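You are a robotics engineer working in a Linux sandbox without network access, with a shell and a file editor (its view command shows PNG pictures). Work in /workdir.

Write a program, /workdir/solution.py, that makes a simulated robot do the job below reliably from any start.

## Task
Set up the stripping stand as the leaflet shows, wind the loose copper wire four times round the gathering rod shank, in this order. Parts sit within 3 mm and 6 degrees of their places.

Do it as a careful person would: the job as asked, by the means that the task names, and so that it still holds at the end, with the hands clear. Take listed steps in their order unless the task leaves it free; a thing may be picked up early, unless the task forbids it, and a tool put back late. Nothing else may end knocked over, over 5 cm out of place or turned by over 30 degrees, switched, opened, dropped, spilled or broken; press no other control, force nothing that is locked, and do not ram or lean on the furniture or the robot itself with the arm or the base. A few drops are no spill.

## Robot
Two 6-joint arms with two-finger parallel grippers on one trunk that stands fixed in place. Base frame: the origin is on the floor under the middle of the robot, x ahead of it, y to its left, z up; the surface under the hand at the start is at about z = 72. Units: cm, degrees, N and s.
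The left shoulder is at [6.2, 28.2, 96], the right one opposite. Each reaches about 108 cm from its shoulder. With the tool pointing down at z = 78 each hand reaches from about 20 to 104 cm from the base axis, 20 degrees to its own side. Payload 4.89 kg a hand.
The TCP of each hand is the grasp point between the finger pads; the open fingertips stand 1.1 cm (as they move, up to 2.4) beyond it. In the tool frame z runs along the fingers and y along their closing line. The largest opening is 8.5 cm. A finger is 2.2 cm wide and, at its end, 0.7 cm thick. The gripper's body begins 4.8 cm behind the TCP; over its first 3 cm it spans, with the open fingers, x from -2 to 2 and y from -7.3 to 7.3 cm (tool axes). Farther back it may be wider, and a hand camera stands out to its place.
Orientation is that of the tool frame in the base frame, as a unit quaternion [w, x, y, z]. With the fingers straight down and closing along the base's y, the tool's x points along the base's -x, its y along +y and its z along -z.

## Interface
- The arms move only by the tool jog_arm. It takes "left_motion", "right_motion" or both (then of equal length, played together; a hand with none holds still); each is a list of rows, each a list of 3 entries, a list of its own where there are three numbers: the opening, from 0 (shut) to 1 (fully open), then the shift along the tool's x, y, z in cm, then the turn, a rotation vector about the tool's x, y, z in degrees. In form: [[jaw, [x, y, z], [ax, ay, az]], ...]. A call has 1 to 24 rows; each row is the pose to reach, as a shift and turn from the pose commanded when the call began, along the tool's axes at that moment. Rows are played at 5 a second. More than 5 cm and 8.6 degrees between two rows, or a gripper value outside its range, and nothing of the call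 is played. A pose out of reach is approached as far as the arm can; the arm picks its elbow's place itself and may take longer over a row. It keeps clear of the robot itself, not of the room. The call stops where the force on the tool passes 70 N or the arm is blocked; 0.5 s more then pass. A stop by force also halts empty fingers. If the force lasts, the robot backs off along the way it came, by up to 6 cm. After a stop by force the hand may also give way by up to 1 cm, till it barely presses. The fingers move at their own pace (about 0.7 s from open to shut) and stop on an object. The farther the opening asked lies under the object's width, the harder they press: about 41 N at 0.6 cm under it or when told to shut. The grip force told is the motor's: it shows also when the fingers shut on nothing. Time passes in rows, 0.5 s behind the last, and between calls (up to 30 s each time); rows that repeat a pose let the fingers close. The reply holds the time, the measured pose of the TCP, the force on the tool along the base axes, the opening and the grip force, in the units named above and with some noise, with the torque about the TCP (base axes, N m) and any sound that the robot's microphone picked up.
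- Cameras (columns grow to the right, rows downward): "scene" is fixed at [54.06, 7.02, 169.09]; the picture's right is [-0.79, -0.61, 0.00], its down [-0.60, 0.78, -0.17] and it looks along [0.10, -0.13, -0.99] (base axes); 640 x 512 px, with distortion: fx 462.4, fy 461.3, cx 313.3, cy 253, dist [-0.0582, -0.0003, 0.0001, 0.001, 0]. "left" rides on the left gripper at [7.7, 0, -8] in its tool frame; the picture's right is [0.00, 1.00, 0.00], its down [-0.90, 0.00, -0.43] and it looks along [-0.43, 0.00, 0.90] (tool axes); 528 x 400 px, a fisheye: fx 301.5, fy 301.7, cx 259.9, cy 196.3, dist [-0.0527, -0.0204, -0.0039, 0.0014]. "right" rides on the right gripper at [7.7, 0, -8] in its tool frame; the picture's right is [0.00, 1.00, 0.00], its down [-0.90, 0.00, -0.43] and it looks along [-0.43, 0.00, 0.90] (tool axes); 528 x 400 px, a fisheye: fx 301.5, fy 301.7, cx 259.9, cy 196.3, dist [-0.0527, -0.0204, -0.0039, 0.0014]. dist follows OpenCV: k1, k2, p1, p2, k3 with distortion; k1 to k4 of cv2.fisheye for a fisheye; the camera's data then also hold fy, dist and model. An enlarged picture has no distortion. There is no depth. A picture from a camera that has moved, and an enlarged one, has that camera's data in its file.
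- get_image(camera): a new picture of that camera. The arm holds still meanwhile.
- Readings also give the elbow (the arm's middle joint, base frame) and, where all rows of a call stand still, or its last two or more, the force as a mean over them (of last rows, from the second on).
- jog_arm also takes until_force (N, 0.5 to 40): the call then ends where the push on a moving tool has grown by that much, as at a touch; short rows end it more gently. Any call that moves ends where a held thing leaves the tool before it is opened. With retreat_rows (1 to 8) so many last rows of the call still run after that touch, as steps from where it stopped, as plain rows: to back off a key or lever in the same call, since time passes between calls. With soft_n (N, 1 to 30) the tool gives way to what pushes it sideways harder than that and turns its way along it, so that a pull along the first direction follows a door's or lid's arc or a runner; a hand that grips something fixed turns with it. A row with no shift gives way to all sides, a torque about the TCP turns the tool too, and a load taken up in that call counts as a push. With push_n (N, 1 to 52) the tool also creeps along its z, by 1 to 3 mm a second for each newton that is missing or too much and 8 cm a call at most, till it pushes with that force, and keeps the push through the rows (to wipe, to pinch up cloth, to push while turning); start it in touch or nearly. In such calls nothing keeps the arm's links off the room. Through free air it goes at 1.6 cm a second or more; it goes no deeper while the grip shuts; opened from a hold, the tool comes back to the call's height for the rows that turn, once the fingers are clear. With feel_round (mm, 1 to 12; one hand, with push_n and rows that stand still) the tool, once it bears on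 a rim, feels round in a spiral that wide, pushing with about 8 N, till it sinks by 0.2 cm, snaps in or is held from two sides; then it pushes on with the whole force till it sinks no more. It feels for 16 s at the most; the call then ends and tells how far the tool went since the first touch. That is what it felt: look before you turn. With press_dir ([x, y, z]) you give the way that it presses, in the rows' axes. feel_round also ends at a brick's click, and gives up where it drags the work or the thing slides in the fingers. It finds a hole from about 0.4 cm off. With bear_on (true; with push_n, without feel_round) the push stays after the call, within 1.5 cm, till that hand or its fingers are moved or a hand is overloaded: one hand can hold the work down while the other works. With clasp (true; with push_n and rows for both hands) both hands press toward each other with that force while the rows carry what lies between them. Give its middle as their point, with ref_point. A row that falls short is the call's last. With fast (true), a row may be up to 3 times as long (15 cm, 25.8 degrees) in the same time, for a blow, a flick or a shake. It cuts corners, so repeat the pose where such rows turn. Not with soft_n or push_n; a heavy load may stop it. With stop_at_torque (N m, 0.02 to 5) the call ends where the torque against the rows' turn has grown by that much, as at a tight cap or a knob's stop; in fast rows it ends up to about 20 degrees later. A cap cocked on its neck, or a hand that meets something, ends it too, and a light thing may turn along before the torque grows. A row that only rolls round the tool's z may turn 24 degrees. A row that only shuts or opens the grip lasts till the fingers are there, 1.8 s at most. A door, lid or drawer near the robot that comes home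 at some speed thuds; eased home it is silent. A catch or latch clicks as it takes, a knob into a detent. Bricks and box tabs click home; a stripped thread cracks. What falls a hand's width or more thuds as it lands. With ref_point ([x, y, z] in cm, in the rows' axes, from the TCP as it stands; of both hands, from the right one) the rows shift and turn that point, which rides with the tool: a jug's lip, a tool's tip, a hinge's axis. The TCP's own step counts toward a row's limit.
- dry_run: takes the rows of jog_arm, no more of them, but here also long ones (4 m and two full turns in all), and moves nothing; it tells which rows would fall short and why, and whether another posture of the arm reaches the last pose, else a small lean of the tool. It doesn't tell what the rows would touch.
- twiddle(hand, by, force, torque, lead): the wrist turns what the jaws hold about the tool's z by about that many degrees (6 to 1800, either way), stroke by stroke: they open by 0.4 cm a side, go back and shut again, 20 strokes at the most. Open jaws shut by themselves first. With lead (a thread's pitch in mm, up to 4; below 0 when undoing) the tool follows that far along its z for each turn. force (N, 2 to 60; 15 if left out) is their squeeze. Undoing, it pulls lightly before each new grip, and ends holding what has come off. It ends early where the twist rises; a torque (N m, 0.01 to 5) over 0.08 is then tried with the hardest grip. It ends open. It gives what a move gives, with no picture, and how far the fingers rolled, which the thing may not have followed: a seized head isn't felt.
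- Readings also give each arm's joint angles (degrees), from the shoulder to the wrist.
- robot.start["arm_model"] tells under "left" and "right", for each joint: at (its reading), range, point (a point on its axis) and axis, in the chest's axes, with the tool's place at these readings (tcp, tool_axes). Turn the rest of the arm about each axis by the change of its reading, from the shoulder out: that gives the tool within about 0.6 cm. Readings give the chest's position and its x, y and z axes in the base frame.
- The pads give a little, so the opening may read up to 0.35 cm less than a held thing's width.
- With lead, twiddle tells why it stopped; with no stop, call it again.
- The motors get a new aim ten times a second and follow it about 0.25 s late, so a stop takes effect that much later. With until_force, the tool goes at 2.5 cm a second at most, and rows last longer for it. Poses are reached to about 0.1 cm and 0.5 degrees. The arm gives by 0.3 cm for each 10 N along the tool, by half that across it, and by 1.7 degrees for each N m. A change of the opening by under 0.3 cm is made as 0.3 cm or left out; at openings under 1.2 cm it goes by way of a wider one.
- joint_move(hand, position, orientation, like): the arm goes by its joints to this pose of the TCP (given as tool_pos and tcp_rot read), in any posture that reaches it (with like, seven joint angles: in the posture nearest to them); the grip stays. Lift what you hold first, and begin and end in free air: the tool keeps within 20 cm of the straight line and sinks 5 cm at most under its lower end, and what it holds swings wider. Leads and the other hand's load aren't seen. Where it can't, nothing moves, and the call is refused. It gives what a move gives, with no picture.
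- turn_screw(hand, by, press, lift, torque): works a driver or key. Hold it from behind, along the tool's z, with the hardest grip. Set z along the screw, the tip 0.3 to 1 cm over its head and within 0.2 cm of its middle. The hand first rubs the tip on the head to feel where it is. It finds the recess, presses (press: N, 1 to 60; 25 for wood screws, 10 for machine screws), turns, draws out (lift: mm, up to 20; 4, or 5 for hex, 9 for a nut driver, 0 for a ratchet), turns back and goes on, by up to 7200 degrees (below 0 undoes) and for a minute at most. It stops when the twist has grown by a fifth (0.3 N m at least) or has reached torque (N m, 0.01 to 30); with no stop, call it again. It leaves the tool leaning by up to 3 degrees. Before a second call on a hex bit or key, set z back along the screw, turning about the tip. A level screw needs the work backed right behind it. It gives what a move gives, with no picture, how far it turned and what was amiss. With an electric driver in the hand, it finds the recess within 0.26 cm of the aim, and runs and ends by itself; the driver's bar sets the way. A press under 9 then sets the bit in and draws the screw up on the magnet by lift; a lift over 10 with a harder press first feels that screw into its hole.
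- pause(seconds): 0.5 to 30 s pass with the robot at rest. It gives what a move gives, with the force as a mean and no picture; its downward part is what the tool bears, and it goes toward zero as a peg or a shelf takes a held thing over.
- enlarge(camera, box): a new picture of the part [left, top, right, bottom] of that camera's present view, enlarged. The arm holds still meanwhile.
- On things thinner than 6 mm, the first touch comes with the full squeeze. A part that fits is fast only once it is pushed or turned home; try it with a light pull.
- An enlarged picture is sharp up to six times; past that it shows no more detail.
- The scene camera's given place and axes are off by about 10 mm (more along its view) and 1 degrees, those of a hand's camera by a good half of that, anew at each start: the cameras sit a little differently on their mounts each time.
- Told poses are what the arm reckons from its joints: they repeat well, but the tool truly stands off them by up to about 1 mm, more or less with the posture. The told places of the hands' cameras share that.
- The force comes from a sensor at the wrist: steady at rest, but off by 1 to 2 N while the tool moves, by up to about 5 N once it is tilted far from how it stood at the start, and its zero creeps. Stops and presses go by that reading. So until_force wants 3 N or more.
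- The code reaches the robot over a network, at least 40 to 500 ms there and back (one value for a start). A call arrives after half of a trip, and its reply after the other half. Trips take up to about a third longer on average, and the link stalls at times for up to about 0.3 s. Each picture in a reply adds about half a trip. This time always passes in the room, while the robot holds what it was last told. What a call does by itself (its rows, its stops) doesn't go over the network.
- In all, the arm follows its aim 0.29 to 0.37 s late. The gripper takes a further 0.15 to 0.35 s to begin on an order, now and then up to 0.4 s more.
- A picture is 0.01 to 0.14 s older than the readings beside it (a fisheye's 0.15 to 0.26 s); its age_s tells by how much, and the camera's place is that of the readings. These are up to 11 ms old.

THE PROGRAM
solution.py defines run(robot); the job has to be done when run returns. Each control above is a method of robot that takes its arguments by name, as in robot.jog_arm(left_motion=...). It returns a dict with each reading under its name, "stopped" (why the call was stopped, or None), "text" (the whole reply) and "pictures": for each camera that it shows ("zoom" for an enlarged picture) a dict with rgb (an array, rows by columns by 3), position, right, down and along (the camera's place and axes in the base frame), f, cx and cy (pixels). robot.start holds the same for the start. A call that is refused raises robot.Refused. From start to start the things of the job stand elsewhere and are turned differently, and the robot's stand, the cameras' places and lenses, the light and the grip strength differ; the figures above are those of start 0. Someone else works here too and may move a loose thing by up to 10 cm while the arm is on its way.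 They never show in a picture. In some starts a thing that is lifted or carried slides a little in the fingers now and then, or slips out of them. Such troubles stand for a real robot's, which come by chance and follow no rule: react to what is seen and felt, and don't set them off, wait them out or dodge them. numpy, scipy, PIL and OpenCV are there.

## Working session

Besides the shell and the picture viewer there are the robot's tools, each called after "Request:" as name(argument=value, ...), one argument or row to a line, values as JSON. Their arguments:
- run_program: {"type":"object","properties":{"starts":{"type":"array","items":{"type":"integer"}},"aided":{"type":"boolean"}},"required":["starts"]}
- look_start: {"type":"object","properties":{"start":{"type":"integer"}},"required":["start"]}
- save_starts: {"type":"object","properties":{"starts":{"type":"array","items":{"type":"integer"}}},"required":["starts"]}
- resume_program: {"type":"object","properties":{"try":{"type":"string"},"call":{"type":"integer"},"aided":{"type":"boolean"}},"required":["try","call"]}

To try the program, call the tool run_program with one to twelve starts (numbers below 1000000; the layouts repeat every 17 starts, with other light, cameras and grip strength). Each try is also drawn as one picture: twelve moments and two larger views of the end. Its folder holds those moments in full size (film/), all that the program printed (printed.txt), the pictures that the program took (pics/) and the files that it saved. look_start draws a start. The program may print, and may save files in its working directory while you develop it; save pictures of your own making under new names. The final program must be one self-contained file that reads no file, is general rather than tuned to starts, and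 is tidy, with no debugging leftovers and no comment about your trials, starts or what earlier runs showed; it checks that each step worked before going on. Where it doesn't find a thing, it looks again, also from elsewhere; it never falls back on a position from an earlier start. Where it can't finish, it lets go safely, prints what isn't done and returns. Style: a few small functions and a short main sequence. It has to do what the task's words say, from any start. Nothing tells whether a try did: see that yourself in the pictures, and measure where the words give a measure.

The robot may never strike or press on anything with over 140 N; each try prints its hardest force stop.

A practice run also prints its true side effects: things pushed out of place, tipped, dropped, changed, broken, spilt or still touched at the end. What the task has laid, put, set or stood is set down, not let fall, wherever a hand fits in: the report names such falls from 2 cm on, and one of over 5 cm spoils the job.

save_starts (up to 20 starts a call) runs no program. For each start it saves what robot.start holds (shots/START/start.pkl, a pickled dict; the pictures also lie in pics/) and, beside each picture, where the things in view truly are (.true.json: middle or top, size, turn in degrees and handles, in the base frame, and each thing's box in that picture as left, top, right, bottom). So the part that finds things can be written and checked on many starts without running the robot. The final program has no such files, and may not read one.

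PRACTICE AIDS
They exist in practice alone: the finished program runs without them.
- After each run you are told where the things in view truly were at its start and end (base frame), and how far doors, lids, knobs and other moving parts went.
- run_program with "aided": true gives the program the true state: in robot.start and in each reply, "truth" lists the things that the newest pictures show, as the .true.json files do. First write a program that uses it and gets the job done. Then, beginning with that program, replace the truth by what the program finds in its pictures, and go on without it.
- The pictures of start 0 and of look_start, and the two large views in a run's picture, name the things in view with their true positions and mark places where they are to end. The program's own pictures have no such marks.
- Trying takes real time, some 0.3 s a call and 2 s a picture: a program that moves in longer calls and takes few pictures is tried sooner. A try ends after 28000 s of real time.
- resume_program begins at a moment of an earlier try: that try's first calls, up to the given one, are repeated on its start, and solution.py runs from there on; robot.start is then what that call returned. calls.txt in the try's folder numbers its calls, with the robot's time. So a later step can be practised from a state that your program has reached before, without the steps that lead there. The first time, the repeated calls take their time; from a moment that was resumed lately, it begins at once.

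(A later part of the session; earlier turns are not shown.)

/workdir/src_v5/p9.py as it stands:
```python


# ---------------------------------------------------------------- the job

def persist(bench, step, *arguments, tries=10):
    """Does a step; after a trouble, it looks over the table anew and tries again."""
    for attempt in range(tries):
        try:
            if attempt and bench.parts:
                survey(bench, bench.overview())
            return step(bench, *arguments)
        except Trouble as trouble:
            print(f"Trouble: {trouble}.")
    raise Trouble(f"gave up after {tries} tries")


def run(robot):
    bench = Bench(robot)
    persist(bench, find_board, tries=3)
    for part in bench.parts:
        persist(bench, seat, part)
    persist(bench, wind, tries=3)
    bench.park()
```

View /workdir/tmp/a.png

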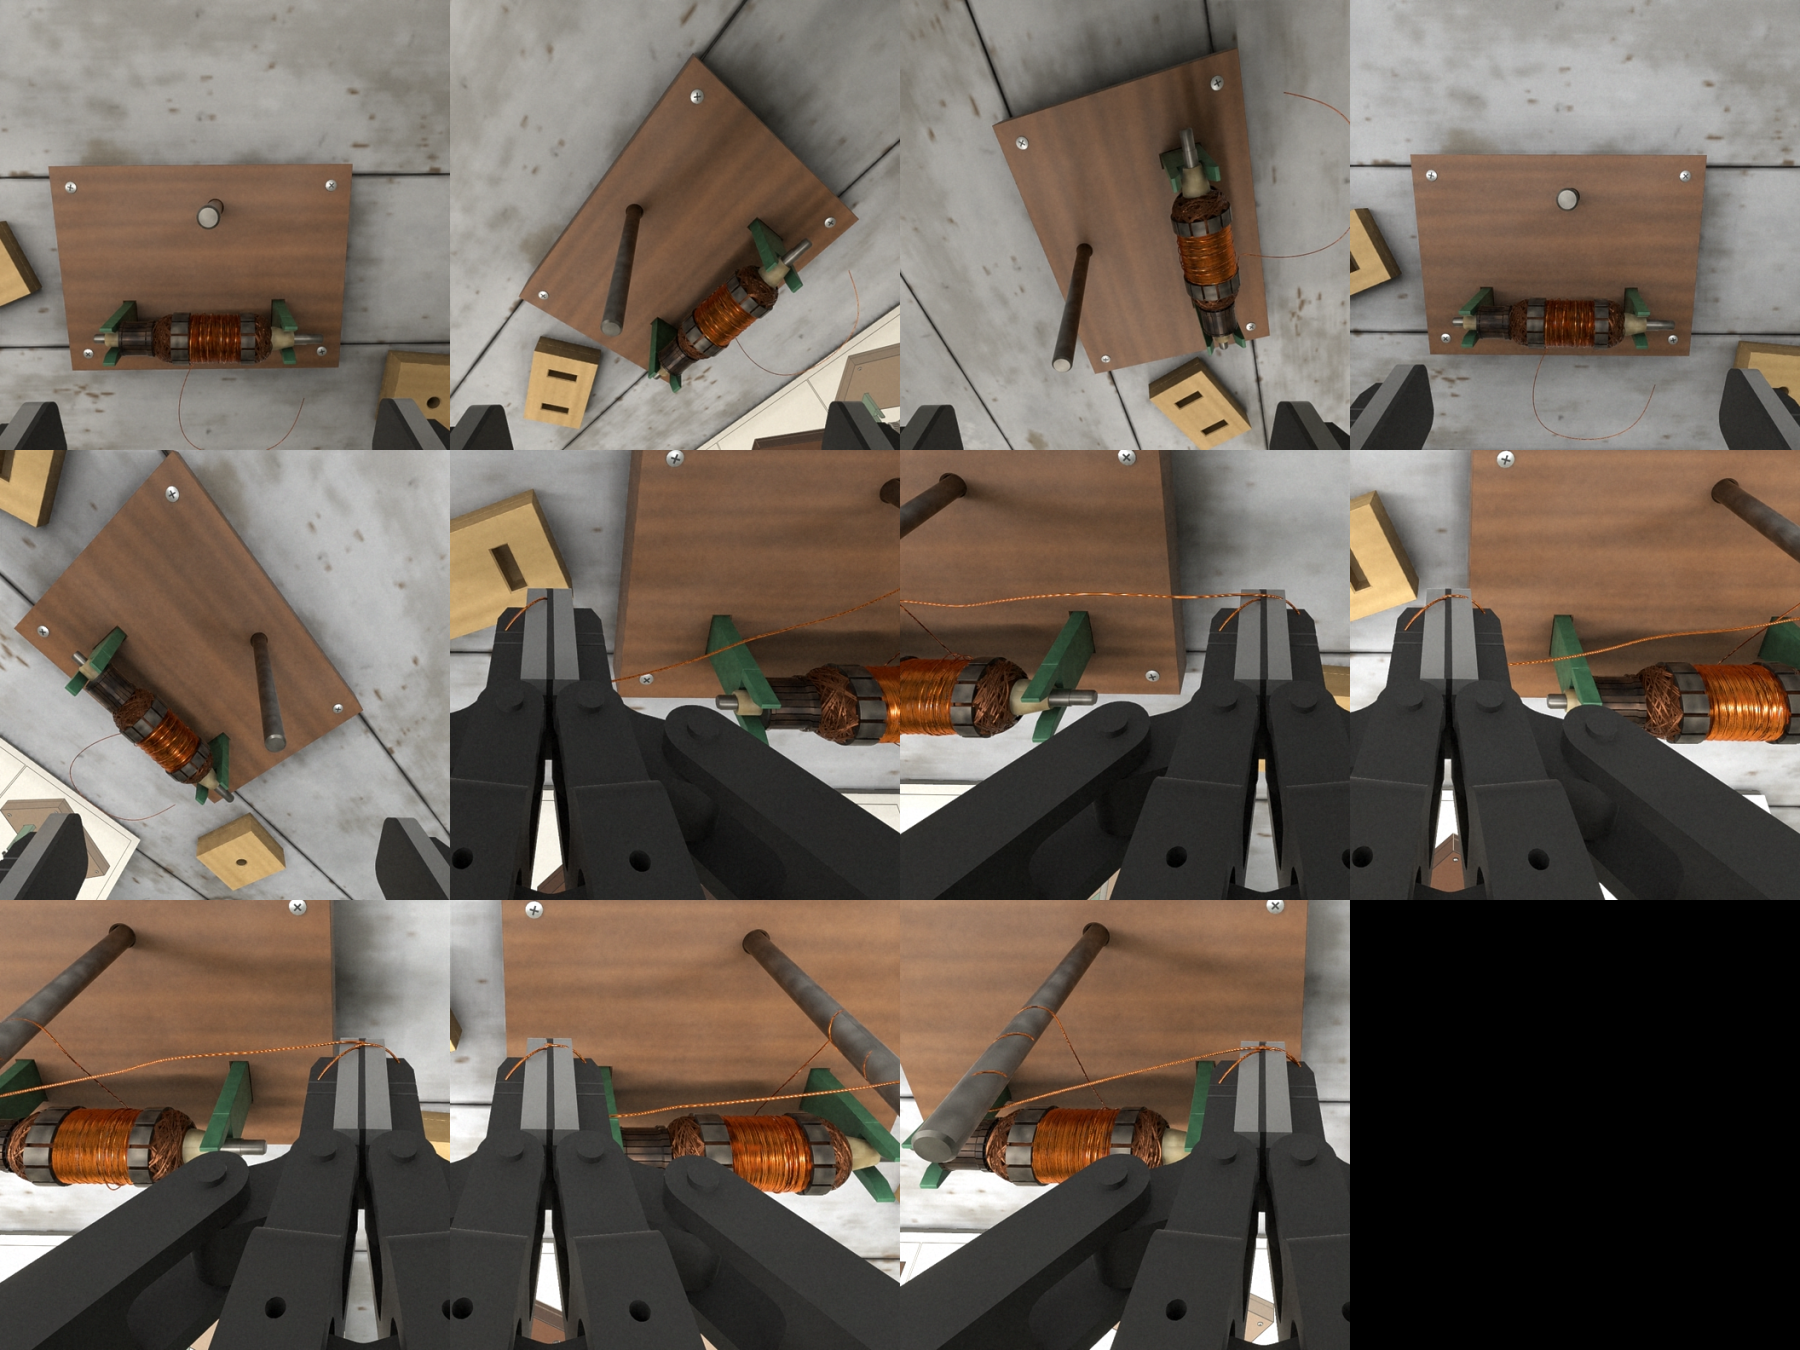

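```bash
cd /workdir && cat build.sh && wc -l src/*.py && cat src/p1.py src/p3.py
```

```text
#!/bin/sh
# build.sh [extra files...]: main.py from the parts, solution.py with the harness
cd /workdir; cat src/p[1-9].py > main.py; cp main.py core.py; cat main.py "$@" > solution.py; python3 -c "import ast;ast.parse(open('solution.py').read())"; wc -l main.py
  159 src/p1.py
  174 src/p2.py
  171 src/p3.py
  401 src/p4.py
  233 src/p5.py
   43 src/p9.py
 1181 total
"""Sets up the stripping stand and winds the armature's loose wire round the gathering rod.

Lengths are in cm and angles in degrees. A pose is a 4x4 matrix, in the base frame unless
said otherwise. A thing's own frame lies in its middle, with z along its upright or its axle.
"""
import contextlib
import functools
import itertools

import cv2
import numpy as np
from numpy.linalg import inv, norm
from scipy.optimize import least_squares
from scipy.sparse.csgraph import dijkstra
from scipy.spatial.transform import Rotation

TABLE = 72.0
X, Y, Z = np.eye(3)
RANDOM = np.random.default_rng(0)


class Trouble(Exception):
    """A step did not work out."""


# ---------------------------------------------------------------- geometry

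def pose(place=(0, 0, 0), turn=(0, 0, 0)):
    """The pose, or the poses, with this place and this rotation vector."""
    place, turn = np.broadcast_arrays(np.asarray(place, float), np.asarray(turn, float))
    frame = np.zeros(place.shape[:-1] + (4, 4))
    axes = Rotation.from_rotvec(np.radians(turn).reshape(-1, 3)).as_matrix()
    frame[..., :3, :3] = axes.reshape(place.shape + (3,))
    frame[..., :3, 3], frame[..., 3, 3] = place, 1
    return frame


def turned(axis, angle):
    return pose(turn=np.multiply.outer(angle, axis))


def raised(frame, height):
    return pose(np.multiply.outer(height, Z)) @ frame


def place_of(frame):
    return frame[..., :3, 3]


def turn_of(frame):
    return Rotation.from_matrix(frame[..., :3, :3]).as_rotvec(degrees=True)


def transform(frame, points):
    return points @ frame[..., :3, :3].swapaxes(-1, -2) + frame[..., None, :3, 3]


def unit(vectors):
    return vectors / (norm(vectors, axis=-1, keepdims=True) + 1e-9)


def heading(angle):
    return np.stack([np.cos(np.radians(angle)), np.sin(np.radians(angle)), 0 * angle], -1)


def bearing(vectors):
    return np.degrees(np.arctan2(vectors[..., 1], vectors[..., 0]))


def wrapped(angle):
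    return (angle + 180) % 360 - 180


def grid(*ticks):
    return np.stack(np.meshgrid(*ticks, indexing="ij"), -1).reshape(-1, len(ticks))


def filled(frame, half, step=1.0):
    """Points that fill a box."""
    return transform(frame, grid(*[np.linspace(-h, h, int(2 * h / step) + 2) for h in half]))


def gaps(points, boxes):
    """How far each point is from the nearest of the boxes, each a pose and half sizes."""
    nearest = np.full(points.shape[:-1], 99.0)
    for frame, half in boxes:
        beyond = np.abs(transform(inv(frame), points)) - half
        nearest = np.minimum(nearest, norm(np.maximum(beyond, 0), axis=-1) + np.minimum(beyond.max(-1), 0))
    return nearest


def clearance(points, boxes):
    return gaps(points, boxes).min()


# ---------------------------------------------------------------- the things

WHOLE = (-99, 99)  # a span of z that takes in all of a thing


class Kind:
    """A sort of thing: its size, samples of its outline, and how it shows in a picture.

    Each of its tints weighs the step in log colour across the outline, any_tint the step's size.
    rests lists the heights, tilts and rolls at which it may stand or lie, the usual one first.
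    marks are pairs of points that differ by a tint. A round thing has a profile of (z, radius),
    and may have bands of (z, radius, tint) where its colour changes along the axle.
    standing is the span of z that shows while its foot is in a socket. grip is the z at which
    it is taken, and slack how much wider than the thing the fingers open for that.
    """

    def __init__(self, name, half, tints, rests, marks=(), profile=None, bands=(),
                 any_tint=0.0, grip=0.0, slack=1.1):
        self.name, self.half, self.rests, self.any_tint = name, np.array(half), rests, any_tint
        self.tints, self.marks, self.grip, self.slack = np.array(tints).T, np.array(marks), grip, slack
        self.bands = np.array([np.hstack(band) for band in bands])
        self.standing = (2.1 - half[2], 99) if name in ("fork", "rod") else WHOLE
        core = self.half if profile is None else [profile[0][1]] * 2 + [half[2]]
        edges = []
        for axis, size in zip((X, Y, Z), core):
            if axis[2] and profile is not None:
                edges += [[*axis, *axis * z, 0, 0, 0, radius] for z, radius in profile]
            else:
                spread = np.linspace(-0.75, 0.75, int(np.clip(1.7 * size, 2, 7))) * size
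                edges += [[*axis, *axis * at, *core, 0] for at in spread]
        edges = np.concatenate([edges, np.multiply(edges, [-1] * 3 + [1] * 7)])
        self.axis, self.base, self.core, self.radius = np.split(edges, [3, 6, 9], axis=1)


BRIGHT, RED, GREEN, YELLOW = np.array([(0.5, 0.5, 0.5), (2.5, 0, -2.5), (-3.5, 3.5, 0), (1, 3, -4)])
BOARD = Kind("board", (8, 11, 1.4), [RED], [(1.4, 0, 0)],
             marks=[[(x, y + 2, 1.4), (x, y, 1.4), BRIGHT]
                    for x, y in ((3.5, 5.85), (3.5, -5.85), (-5, 1))])
FORK_BLOCK = Kind("fork block", (5, 3, 1.1), [YELLOW], [(1.1, 0, 0)])
ROD_BLOCK = Kind("rod block", (3.5, 3.5, 1.4), [YELLOW], [(1.4, 0, 0)])
FORK = Kind("fork", (1.3, 0.4, 4.2), [GREEN],
            [(5.2, 0, 0), (4.2, 0, 0), (0.4, 90, 90), (3.2, 90, 90), (1.3, 90, 0), (4.1, 90, 0),
             (2.0, 70, 90), (2.0, 110, 90)],
            marks=[[(x, 0, z), (0, 0, z), GREEN] for x in (-1, 1) for z in (3.0, 3.7)], grip=1.5)
ROD = Kind("rod", (0.5, 0.5, 7.75), [(-2, -0.5, 0.5), -RED],
           [(8.55, 0, 0), (0.5, 90, 0), (3.3, 90, 0), (2.2, 77, 0), (5.5, 68, 0)],
           profile=[(z, 0.5) for z in np.linspace(-7.2, 7.2, 13)], grip=4.2)
ARMATURE = Kind("armature", (1.8, 1.8, 7.75), [(-0.1, -0.3, -0.3)],
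                [(1.8, 90, 0), (4.6, 90, 0), (7.6, 90, 0), (3.4, 75, 0), (3.4, 105, 0),
                 (6.3, 66, 0), (6.3, 114, 0), (8.5, 45, 0), (8.5, 135, 0)],
                profile=[(-7.4, 0.35), (-6.9, 0.35), (-6.2, 0.4), (-5.4, 0.55), (-4.6, 0.72),
                         (-3.8, 1.25), (-3.3, 1.55), (-2.6, 1.75), (-1.5, 1.65), (0.3, 1.65),
                         (1.8, 1.75), (2.7, 1.6), (3.2, 1.4), (4.2, 1.15), (5.0, 1.1), (5.7, 1.15),
                         (6.4, 0.53), (6.8, 0.53), (7.4, 0.33)],
                marks=[[-0.6 * Z, 4.7 * Z, RED], [-5.1 * Z, 5.1 * Z, BRIGHT], [-5.1 * Z, -3.7 * Z, BRIGHT]],
                bands=[(-5.75, 0.45, YELLOW), (-4.2, 0.8, -BRIGHT), (-3.03, 1.7, -RED), (-2.11, 1.7, RED),
                       (1.21, 1.7, -RED), (2.41, 1.7, RED), (6.07, 0.55, BRIGHT), (7.04, 0.45, -YELLOW)],
                any_tint=0.8, slack=2.0)

# Places in the board's frame; its x points from the rod's hole toward the forks.
SCREWS = grid((-6.5, 6.5), (-9.5, 9.5), (1.48,))
FORK_SEATS = pose([(3.5, 5.85, 3.6), (3.5, -5.85, 3.6)])
ROD_SEAT = pose((-5, 1, 7.15))
ARMATURE_SEAT = pose((3.5, 0.55, 6.2), 90 * X) @ turned(Z, -90)


# ---------------------------------------------------------------- the hands

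DOWN = np.diag([-1.0, 1.0, -1.0, 1.0])
CAMERA = pose((7.7, 0, -8)) @ turned(Y, -25.46) @ turned(Z, 90)
TABLE_BOX = (pose((70, 0, TABLE - 20)), (90, 150, 20))


def tool(place, yaw=0.0, lean=(0, 0, 0)):
    """A tool that points down, is turned by yaw and then leans by a rotation vector."""
    return pose(place, lean) @ turned(Z, yaw) @ DOWN


def fingertip(opening):
    """How far the fingertips stand beyond the TCP."""
    return 2.4 - 1.3 * (opening / 8.5) ** 2.6


def hand_boxes(frame, opening):
    tip, pad = fingertip(opening), opening / 2
    parts = [((0, 0, -6.3), (2, 3.75, 1.5)), ((0, 0, -11.5), (3.6, 4.2, 3.7)),
             ((0, 0, -21), (4.8, 4.8, 6)), ((8.2, 0, -9.6), (2, 1.8, 2.2)), ((5, 0, -12), (2.5, 1, 1))]
    for side in (-1, 1):
        parts += [((0, side * (pad + 0.35), tip - 0.3), (1.1, 0.35, 0.3)),
                  ((0, side * (pad + 0.7), tip - 2.3), (1.1, 0.7, 1.7)),
                  ((0, side * (pad + 1.9), tip - 5), (1.7, 1.9, 1)),
                  ((0, side * (pad / 4 + 4.6), tip - 8), (1.7, 1.7, 2))]
    return [(frame @ pose(middle), half) for middle, half in parts]


@functools.cache
def hand_points(opening):
    return np.concatenate([filled(frame, half, 0.5 * min(half) + 0.5)
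                           for frame, half in hand_boxes(pose(), opening)])


class Hand:
    """One arm with its gripper and camera."""

    def __init__(self, robot, name, readings):
        self.robot, self.name, self.readings = robot, name, readings
        self.side = 1 if name == "left" else -1
        self.shoulder = np.array([6, 42 * self.side, 96])
        self.home = tool((50, 36 * self.side, 104), -20 * self.side)
        self.jaw, self.mount = self.opening, pose()

    @property
    def pose(self):
        frame = pose(self.readings[self.name + "_tool_pos"])
        frame[:3, :3] = Rotation.from_quat(np.roll(self.readings[self.name + "_tcp_rot"], -1)).as_matrix()
        return frame

    @property
    def opening(self):
        return self.readings[self.name + "_opening"]

    @property
    def tip(self):
        """Where the fingertips are when they are shut."""
        return place_of(self.pose @ pose(fingertip(0) * Z))

    def posture(self, frame):
        """The arm's stretch, the swing and the roll of its wrist, and the tool's yaw and lean."""
        along = frame[..., :3, 2]
        wrist = place_of(frame) - 24.23 * along - self.shoulder
        offset = np.arcsin(12.75 / np.maximum(norm(wrist[..., :2], axis=-1), 13))
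        azimuth = bearing(wrist) + self.side * np.degrees(offset)
        ahead, beside = heading(azimuth), heading(azimuth + 90)
        forearm = wrist - 10 * unit(np.cross(along, beside))
        lean = unit(np.cross(along, Z)) * np.degrees(np.arccos(np.clip(-along[..., 2:], -1, 1)))
        roll = wrapped(bearing(-(pose(turn=-lean) @ frame)[..., :3, 0]) - azimuth)
        stretch = np.hypot((forearm * ahead).sum(-1), forearm[..., 2])
        return stretch, (along * beside).sum(-1), roll, azimuth + roll, lean

    def effort(self, frame, spare=1.0):
        """How awkward a pose is; endless too near the arm's limits or the other hand's home."""
        stretch, swing, roll, _, lean = self.posture(frame)
        lean, across = norm(lean, axis=-1), np.maximum(-self.side * frame[..., 1, 3], 0)
        apart = norm((frame @ (0, 0, -12, 1))[..., :2] - self.home[:2, 3] * (1, -1), axis=-1)
        room = np.min([stretch - 27, (80.4 - stretch) / 1.2, (0.95 - abs(swing)) / 0.07,
                       (168 - abs(roll)) / 10, (71 - lean) / 8, apart - 22], 0)
        return np.where(room > spare, (lean / 20) ** 2 + (roll / 110) ** 2 + (across / 18) ** 2, np.inf)

    def within_reach(self, frame, pivot=0.0):
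        """The pose, leaning outward about a point on the tool's z as far as the reach needs."""
        point = pose(place_of(frame) + pivot * frame[:3, 2])
        axis = unit(np.cross(place_of(frame) - self.shoulder, Z))
        for angle in range(45):
            leaning = point @ turned(axis, angle) @ inv(point) @ frame
            if self.posture(leaning)[0] < 80.5:
                break
        return leaning

    def between(self, *stations, step=4.0):
        """Poses on straight ways between the stations, along which the wrist stays in its range."""
        way = []
        for start, end in zip(stations, stations[1:]):
            (*_, yaw0, lean0), (*_, yaw1, lean1) = self.posture(start), self.posture(end)
            count = max(norm(place_of(end - start)) / step, (abs(yaw1 - yaw0) + norm(lean1 - lean0)) / 6.5)
            ends = np.r_[place_of(start), yaw0, lean0], np.r_[place_of(end), yaw1, lean1]
            way += [self.within_reach(tool(at[:3], at[3], at[4:]))
                    for at in np.linspace(*ends, int(count) + 2)[1:]]
        return way

    def play(self, poses, **options):
        """Moves through the poses; tells whether the arm stopped on the way."""
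        while len(poses):
            shifts = inv(self.pose) @ np.array(poses[:22])
            rows = [[min(self.jaw / 8.5, 1), place_of(s).tolist(), turn_of(s).tolist()] for s in shifts]
            try:
                self.readings.update(self.robot.jog_arm(**{self.name + "_motion": rows}, **options))
            except self.robot.Refused as refusal:
                raise Trouble(f"the {self.name} arm did not get there ({refusal})")
            if self.readings["stopped"]:
                return True
            poses = poses[22:]
        return False

    def move(self, *stations, step=4.0):
        """Moves through free air by way of the stations, and comes to rest."""
        way = self.between(self.pose, *stations, step=step)
        if self.play(way + way[-1:]) or norm(place_of(self.pose - way[-1])) > 1.5:
            raise Trouble(f"the {self.name} arm was stopped on its way")

    def feel(self, *stations, force=5, step=0.3):
        """Moves gently until something is touched; tells how far short of the end it stopped."""
        self.play(self.between(self.pose, *stations, step=step), until_force=force)
        return norm(place_of(self.pose - stations[-1]))

    def grip(self, opening):
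        self.jaw = opening
        self.play([self.pose])
        return self.opening

    def travel(self, goal, boxes, load=np.zeros((0, 3)), floor=0.0, step=4.0, jaw=None):
        """Goes up, across and down to the goal, as low as the boxes and the floor allow."""
        self.jaw = self.jaw if jaw is None else jaw
        start, body = self.pose, np.concatenate([hand_points(self.jaw), load])
        lowest = max(start[2, 3], goal[2, 3], floor)
        for height in np.arange(lowest, lowest + 30, 2):
            top = [self.within_reach(raised(end, height - end[2, 3])) for end in (start, goal)]
            if all(clearance(transform(at, body), boxes) > 2 for at in self.between(*top)):
                return self.move(*top, goal, step=step)
        raise Trouble(f"the {self.name} hand has no free way")

    def look(self, target, size):
        """An enlarged picture that shows size cm to all sides of the target."""
        local = transform(inv(self.pose @ CAMERA), np.array([target]))[0]
        pixel = (260, 196) + 301 * unit(local[:2]) * np.arccos(unit(local)[2])
        reach = np.clip(301 * np.arctan(size / norm(local)), 30, 196)
        pixel = np.clip(pixel, reach, (527 - reach, 399 - reach))
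        box = [int(edge) for edge in np.r_[pixel - reach, pixel + reach]]
        picture = self.robot.enlarge(camera=self.name, box=box)["pictures"]["zoom"]
        return View(picture, self.name, self.mount)

    def vantage(self, target, azimuth, pitch, distance, boxes):
        """A free pose, if any, from which the camera sees the target from about this direction.

        The first box only keeps the hand out; the others also block the sight.
        """
        options, body = grid(range(-90, 91, 15), (0, 8, 16, 24), range(0, 25, 3)), hand_points(8.5)
        for turn, steeper, farther in sorted(options, key=lambda o: abs(o) @ (0.5, 0.6, 1)):
            frame = tool(target, azimuth + turn + 180) @ turned(Y, pitch + steeper - 72)
            back = (distance + farther) * (CAMERA @ turned(X, 7.5))[:3, 2]
            frame = frame @ pose(-place_of(CAMERA) - back)
            sight = np.linspace(target, place_of(frame @ CAMERA), 30)[7:]
            if (self.effort(frame) < np.inf and clearance(transform(frame, body), boxes) > 3
                    and clearance(sight, boxes[1:]) > 0.5):
                return frame
        return None
```

```bash
cd /workdir && cat src/p5.py src/p9.py
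```

```text
# ---------------------------------------------------------------- seeing the wire

STRIDE = 0.25  # between the points of a traced wire


def copper_lines(view):
    """For each pixel: how much it looks like a lone, thin copper line, up to 1, and the cosine
    and sine of twice that line's angle."""
    red, offsets = view.colour[..., 0] - view.colour[..., 2], grid(*[range(-8, 9)] * 2, [0])
    angles, lines = np.arange(0, 180, 15), []
    for angle in angles:
        across, along = (offsets @ heading(turn - angle) for turn in (0, 90))
        kernels = [np.exp(-along ** 2 / 18 - (across - at) ** 2 / 0.6) for at in (0, -2.8, 2.8)]
        middle, *sides = [cv2.filter2D(red, -1, k.reshape(17, 17) / k.sum()) for k in kernels]
        lines.append(np.maximum(middle - np.max(sides, 0), 0))
    strength = np.tanh(np.max(lines, 0) / 0.07)
    strength = np.maximum(strength - cv2.GaussianBlur(strength, (0, 0), 7), 0)
    return np.dstack([strength, np.stack(lines, -1) ** 3 @ heading(2 * angles)[:, :2]]).astype(np.float32)


def shows_wire(view, lines, points, ways):
    """How well the view shows a wire that runs through each point in each of the ways."""
    strength, cosine, sine = np.nan_to_num(view.sample(points, lines)).T
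    seen = heading(np.degrees(np.arctan2(sine, cosine)) / 2) @ view.frame[:3, :3].T
    normals = unit(np.cross(points - place_of(view.frame), seen))
    return np.sqrt(strength)[:, None] * np.exp(-(normals @ ways.T / 0.35) ** 2)


def wire_points(views, solids):
    """Points outside of the solids that may be wire, its way at each, and how well it shows."""
    sights, cloud = [(view, copper_lines(view)) for view in views], []
    for view, lines in sights:
        pixels = RANDOM.permutation(np.argwhere(lines[..., 0] > 0.3)[:, ::-1])[:1500]
        rays = np.c_[(pixels - view.centre) / view.focal, np.ones(len(pixels))] @ view.frame[:3, :3].T
        drops = np.arange(TABLE + 0.3, TABLE + 19, 0.07) - view.frame[2, 3]
        points = place_of(view.frame) + (rays / rays[:, 2:])[:, None] * drops[:, None]
        support = sum(np.nan_to_num(other.sample(points, seen)[..., 0]) ** 0.5 for other, seen in sights)
        cloud.extend(points[range(len(points)), support.argmax(1)])
    cloud, ways = np.array(cloud)[gaps(np.array(cloud), solids) > 0], unit(RANDOM.normal(size=(400, 3)))
    support = np.sort([shows_wire(*sight, cloud, ways) for sight in sights], 0)[-6:].mean(0)
    order = np.argsort(-support.max(1))
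    kept = order[np.sort(np.unique(cloud[order] // 0.15, axis=0, return_index=True)[1])[:1200]]
    return cloud[kept], ways[support[kept].argmax(1)], support[kept].max(1)


def free_end(cloud, ways, support, anchor):
    """The longest clear run of wire that leads out of the anchor box, as points up to its tip."""
    steps = cloud[:, None] - cloud
    lengths, aside = norm(steps, axis=-1), norm(np.cross(steps, ways), axis=-1)
    doubt = (np.maximum(0.82 - support, 0) / 0.25) ** 2 + (aside / (0.15 + 0.5 * lengths)) ** 2 / 2
    costs = lengths * (0.02 + doubt + doubt.T + lengths ** 2) * (lengths < 2)
    roots = np.flatnonzero(gaps(cloud, [anchor]) < 0)
    spent, before, _ = dijkstra(costs, False, roots, True, min_only=True)
    runs = {}
    for i in np.argsort(spent)[:np.isfinite(spent).sum()]:
        runs[i] = runs.get(before[i], []) + [i]
    return cloud[max(runs.values(), key=lambda run: lengths[run[1:], run[:-1]].sum() - spent[run[-1]], default=[])]


def follow_wire(bench, views, anchor, solids):
    """The free end as evenly spaced points; where it runs to the edge of the views, more are taken."""
    middles, clouds = [place_of(bench.board @ STAND_MIDDLE)], [wire_points(views, solids)]
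    while len(run := free_end(*map(np.concatenate, zip(*clouds)), anchor)):
        if norm(run[-1] - middles, axis=1).min() < 11 or len(middles) > 2:
            along = np.r_[0, np.cumsum(norm(np.diff(run, axis=0), axis=1))]
            return np.column_stack([np.interp(np.arange(0, along[-1], STRIDE), along, axis) for axis in run.T])
        middles.append(run[-1])
        clouds.append(wire_points(close_views(bench, ALL_ROUND, run[-1]), solids))
    return run


def trace_wire(bench, views):
    """The wire's free end, from the coil or else from the armature, and its sweeps round the rod.

    The turns that the coil hides are counted by how far the wire has been led.
    """
    def sweeps_of(points):
        return np.unwrap(bearing(transform(inv(rod.seat), points)), period=360)

    *_, rod, armature = bench.parts
    solids = bench.boxes(but=armature) + [(armature.pose, (1.8, 1.8, 3.8)), (armature.pose, (0.6, 0.6, 8))]
    if abs(bench.sweep) > 360:
        feed = rod.seat @ pose((5, 0, -1.5)), (4.5, 4, 4.5)
        run = follow_wire(bench, views, (rod.pose, (1.1, 1.1, 8)), solids + [feed])
        if STRIDE * len(run) > 13 + TURN_LENGTH * (LAST_SWEEP - abs(bench.sweep)) / 360:
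            raise Trouble("the wire has come off the rod")
        if len(run) > 5:
            return run, sweeps_of(run) + 360 * round((bench.sweep - np.median(sweeps_of(run))) / 360)
    run = follow_wire(bench, views, (armature.pose, (3.1, 3.1, 5)), solids)
    if STRIDE * len(run) < 9:
        raise Trouble("the wire's free end was not found")
    return run, sweeps_of(run)


def holds_wire(bench, hand):
    """Whether the hand's camera sees a copper line run sideways from the fingertips."""
    tip = hand.tip
    view = hand.look(tip + 2.5 * unit((place_of(bench.parts[2].seat) - tip) * (1, 1, 0)), 5)
    strength, level, _ = copper_lines(view).transpose(2, 0, 1)
    marks = (strength > 0.25) & (level > 0) & (view.rgb[..., 0] > 1.4 * view.rgb[..., 2] + 8)
    _, labels, sizes, _ = cv2.connectedComponentsWithStats(cv2.dilate(np.uint8(marks), np.ones((7, 7))))
    scale = view.focal / norm(tip - place_of(view.frame))
    near = norm(np.argwhere(marks)[:, ::-1] - view.pixels(tip[None]), axis=1) < 2.2 * scale
    return sizes[labels[marks][near], cv2.CC_STAT_WIDTH].max(initial=0) > 2.3 * scale


# ---------------------------------------------------------------- winding the wire

TURNS = 4
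FULL_SWEEP = 360 * TURNS + 70  # a wire that merely passes the rod sweeps round it, too
LAST_SWEEP = FULL_SWEEP + 125  # the wire springs back
TURN_LENGTH = 3.3
STRETCH = 0.8  # of a wire that is pulled till no more comes
COIL_HEIGHT = 4.8  # of the fingertips over the rod's middle


def pinch_pose(hand, point, yaw=0.0, lean=(0, 0, 0)):
    """The tool pose, shut and within reach, that has its fingertips at the point."""
    return hand.within_reach(tool(point, yaw, lean) @ pose(-fingertip(0) * Z), fingertip(0))


def pinch(bench, run):
    """Pinches the wire as near to its tip as there is room; tells with which hand and where.

    The fingers slant along the wire, so that it leaves them at their end and cannot ring them.
    """
    options, boxes = [], bench.boxes()
    strain = {hand: 2 * hand.effort(*round_rod(bench, hand, [0], [16]), -9) for hand in bench.hands}
    for i in range(max(len(run) - 4, 2), 1, -2):
        way = unit(run[min(i + 3, len(run) - 1)] - run[max(i - 3, 0)])
        for slant, depth, flip in grid((35, 20, 0, -25), (0.35, 0.05), (0, 180)):
            lean = np.clip(slant - np.degrees(np.arcsin(way[2])), min(slant - 10, -20), 45) * unit(np.cross(Z, way))
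            for hand in bench.hands:
                frame = pinch_pose(hand, run[i] - depth * Z, bearing(way) + flip, lean)
                effort = hand.effort(frame, 0) + strain[hand] - 2 * i - 0.25 * slant - 20 * depth + 0.02 * flip
                options.append((effort, hand, frame, i))
    for effort, hand, frame, i in sorted(options, key=lambda option: option[0]):
        body = transform(raised(frame, [0, 2.5, 5]), hand_points(2.0))
        if effort < np.inf and clearance(body, boxes[2:]) > 0.1 and clearance(body, boxes[:2]) > -0.1:
            bench.park(bench.other(hand))
            hand.travel(hand.within_reach(raised(frame, 7)), boxes, jaw=2.0)
            hand.feel(frame, force=6, step=0.5)
            hand.grip(0)
            return hand, i
    raise Trouble("there is no room to pinch the wire")


def round_rod(bench, hand, sweeps, radii):
    """Tool poses that have the fingertips at these sweeps and distances from the rod.

    Past the fourth turn the hand turns along, so that the wire runs straight out of the pinch
    and the fingers, with their edges toward the rod, can come nearer to it.
    """
    rod, sweeps = bench.parts[2].seat, np.array(sweeps)
    yaws = np.clip(sweeps - np.clip(sweeps, -360 * TURNS, 360 * TURNS), -150 - 25 * hand.side, 150 - 25 * hand.side)
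    outward = heading(sweeps + bearing(rod[:3, 0]))
    nearest = 1.65 / np.maximum(abs((outward * heading(yaws)).sum(1)), 0.69)
    points = place_of(rod) + np.clip(radii, nearest, 17.5)[:, None] * outward + COIL_HEIGHT * Z
    return [pinch_pose(hand, point, yaw) for point, yaw in zip(points, yaws)]


def distance_from_rod(bench, point):
    return norm((point - place_of(bench.parts[2].seat))[:2])


def draw_off(bench, hand, start, loose, least, needed):
    """Leads the pinched wire to at least this sweep, and draws out what is needed, or what comes.

    loose is how far from the rod it reaches as it is. Tells the sweep and the reach after that.
    """
    sweep = np.copysign(max(abs(start), least), start)
    radii = np.linspace(distance_from_rod(bench, hand.tip), loose, 12)
    frames = round_rod(bench, hand, np.linspace(start, sweep, 12), np.maximum(radii, 4))
    hand.move(hand.within_reach(raised(hand.pose, frames[0][2, 3] - hand.pose[2, 3])), step=1.5)
    if sweep != start:
        hand.move(*frames, step=2.2)
    goal, = round_rod(bench, hand, [sweep], [max(needed, distance_from_rod(bench, hand.tip))])
    if (short := hand.feel(goal, force=4, step=0.5)) > STRETCH:
        short = hand.feel(goal, force=4, step=0.5)
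    return sweep, distance_from_rod(bench, hand.tip) - min(short, STRETCH)


def lead_round(bench, hand, start, reach):
    """Leads the wire round the rod, ever nearer as it is used up; looks that it is still held."""
    sweeps = np.copysign(np.r_[abs(start), np.arange(abs(start) // 15 * 15 + 15, LAST_SWEEP, 15), LAST_SWEEP], start)
    radii = reach - TURN_LENGTH * abs(sweeps - start) / 360
    frames, seen = round_rod(bench, hand, sweeps, radii), [True]
    halts = np.flatnonzero((sweeps % 180 == 90) & (abs(sweeps - start) > 45) & (abs(sweeps) < 360 * TURNS))
    for first, last in itertools.pairwise([0, *halts, len(sweeps) - 1]):
        bench.sweep = sweeps[last] - np.copysign(150, start)
        if hand.feel(*frames[first + 1:last + 1], force=6, step=2.2) > 0.8:
            raise Trouble("the wire has run short")
        seen.append(last not in halts or radii[last] < 4.5 or holds_wire(bench, hand))
        if not any(seen[-2:]):
            bench.sweep -= np.copysign(180, start)
            raise Trouble("the wire is not in the fingers")


def let_go_of_wire(bench, hand):
    """Opens as far as the rod allows, and slides off edgewise so as not to draw the rod out."""
    ahead, beside, _ = transform(inv(hand.pose), place_of(raised(bench.parts[2].seat, [COIL_HEIGHT])))[0]
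    hand.grip(3.5 if abs(ahead) > 1.5 else np.clip(2 * abs(beside) - 3.4, 1.3, 3.5))
    away = -np.copysign(3.5, ahead) * unit(hand.pose[:3, 0] * (1, 1, 0))
    hand.feel(pose(away) @ hand.pose, force=8, step=0.5)
    hand.move(hand.within_reach(raised(hand.pose, 7)), step=2)


def wind_by_tip(bench, run, sweeps):
    """Pinches the free end and leads it round the rod. A tip that cannot be reached, and would
    hook the fingers, is only laid free."""
    hand, i = pinch(bench, run)
    loose = STRIDE * i - distance_from_rod(bench, run[0])
    needed = 4 + TURN_LENGTH * (LAST_SWEEP - max(abs(sweeps[i]), 200)) / 360
    try:
        if STRIDE * (len(run) - i) > 2.6:
            draw_off(bench, hand, sweeps[i], max(loose, 7), 110, 9)
        else:
            lead_round(bench, hand, *draw_off(bench, hand, sweeps[i], loose, 200, needed))
    finally:
        let_go_of_wire(bench, hand)


def wind(bench):
    """Winds the wire till it is seen to lie round the rod, with all parts true before and after."""
    for _ in range(4):
        run, sweeps = trace_wire(bench, true_up(bench))
        bench.wound = abs(np.median(sweeps)) > FULL_SWEEP
        if bench.wound:
            return
        wind_by_tip(bench, run, sweeps)
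    raise Trouble("the wire did not stay on the rod")


# ---------------------------------------------------------------- the job

def set_up_and_wind(bench):
    for part in bench.parts:
        if not part.seated:
            seat(bench, part)
    wind(bench)


def persist(bench, step, tries):
    """Does a step, and tells whether it worked. After a trouble, it looks over the table anew."""
    for attempt in range(tries):
        try:
            if attempt and bench.parts:
                survey(bench, bench.overview())
            step(bench)
            return True
        except Trouble as trouble:
            print(f"Trouble: {trouble}.")
    return False


def undone(bench):
    """What is left of the job, in words."""
    faults = [] if bench.parts else ["the stand is not set up"]
    for part in bench.parts:
        if not part.seated:
            faults.append(f"the {part.kind.name} is not seated")
        elif part.offset > 0.3:
            faults.append(f"the {part.kind.name} sits {10 * part.offset:.1f} mm off its place")
    return faults if bench.wound else faults + ["the wire is not wound"]


def run(robot):
    bench = Bench(robot)
    if persist(bench, find_board, 4):
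        persist(bench, set_up_and_wind, 20)
    with contextlib.suppress(Trouble):
        bench.park()
    faults = undone(bench)
    print(f"Not done: {', '.join(faults)}." if faults else "The stand is set up and the wire is wound.")
```

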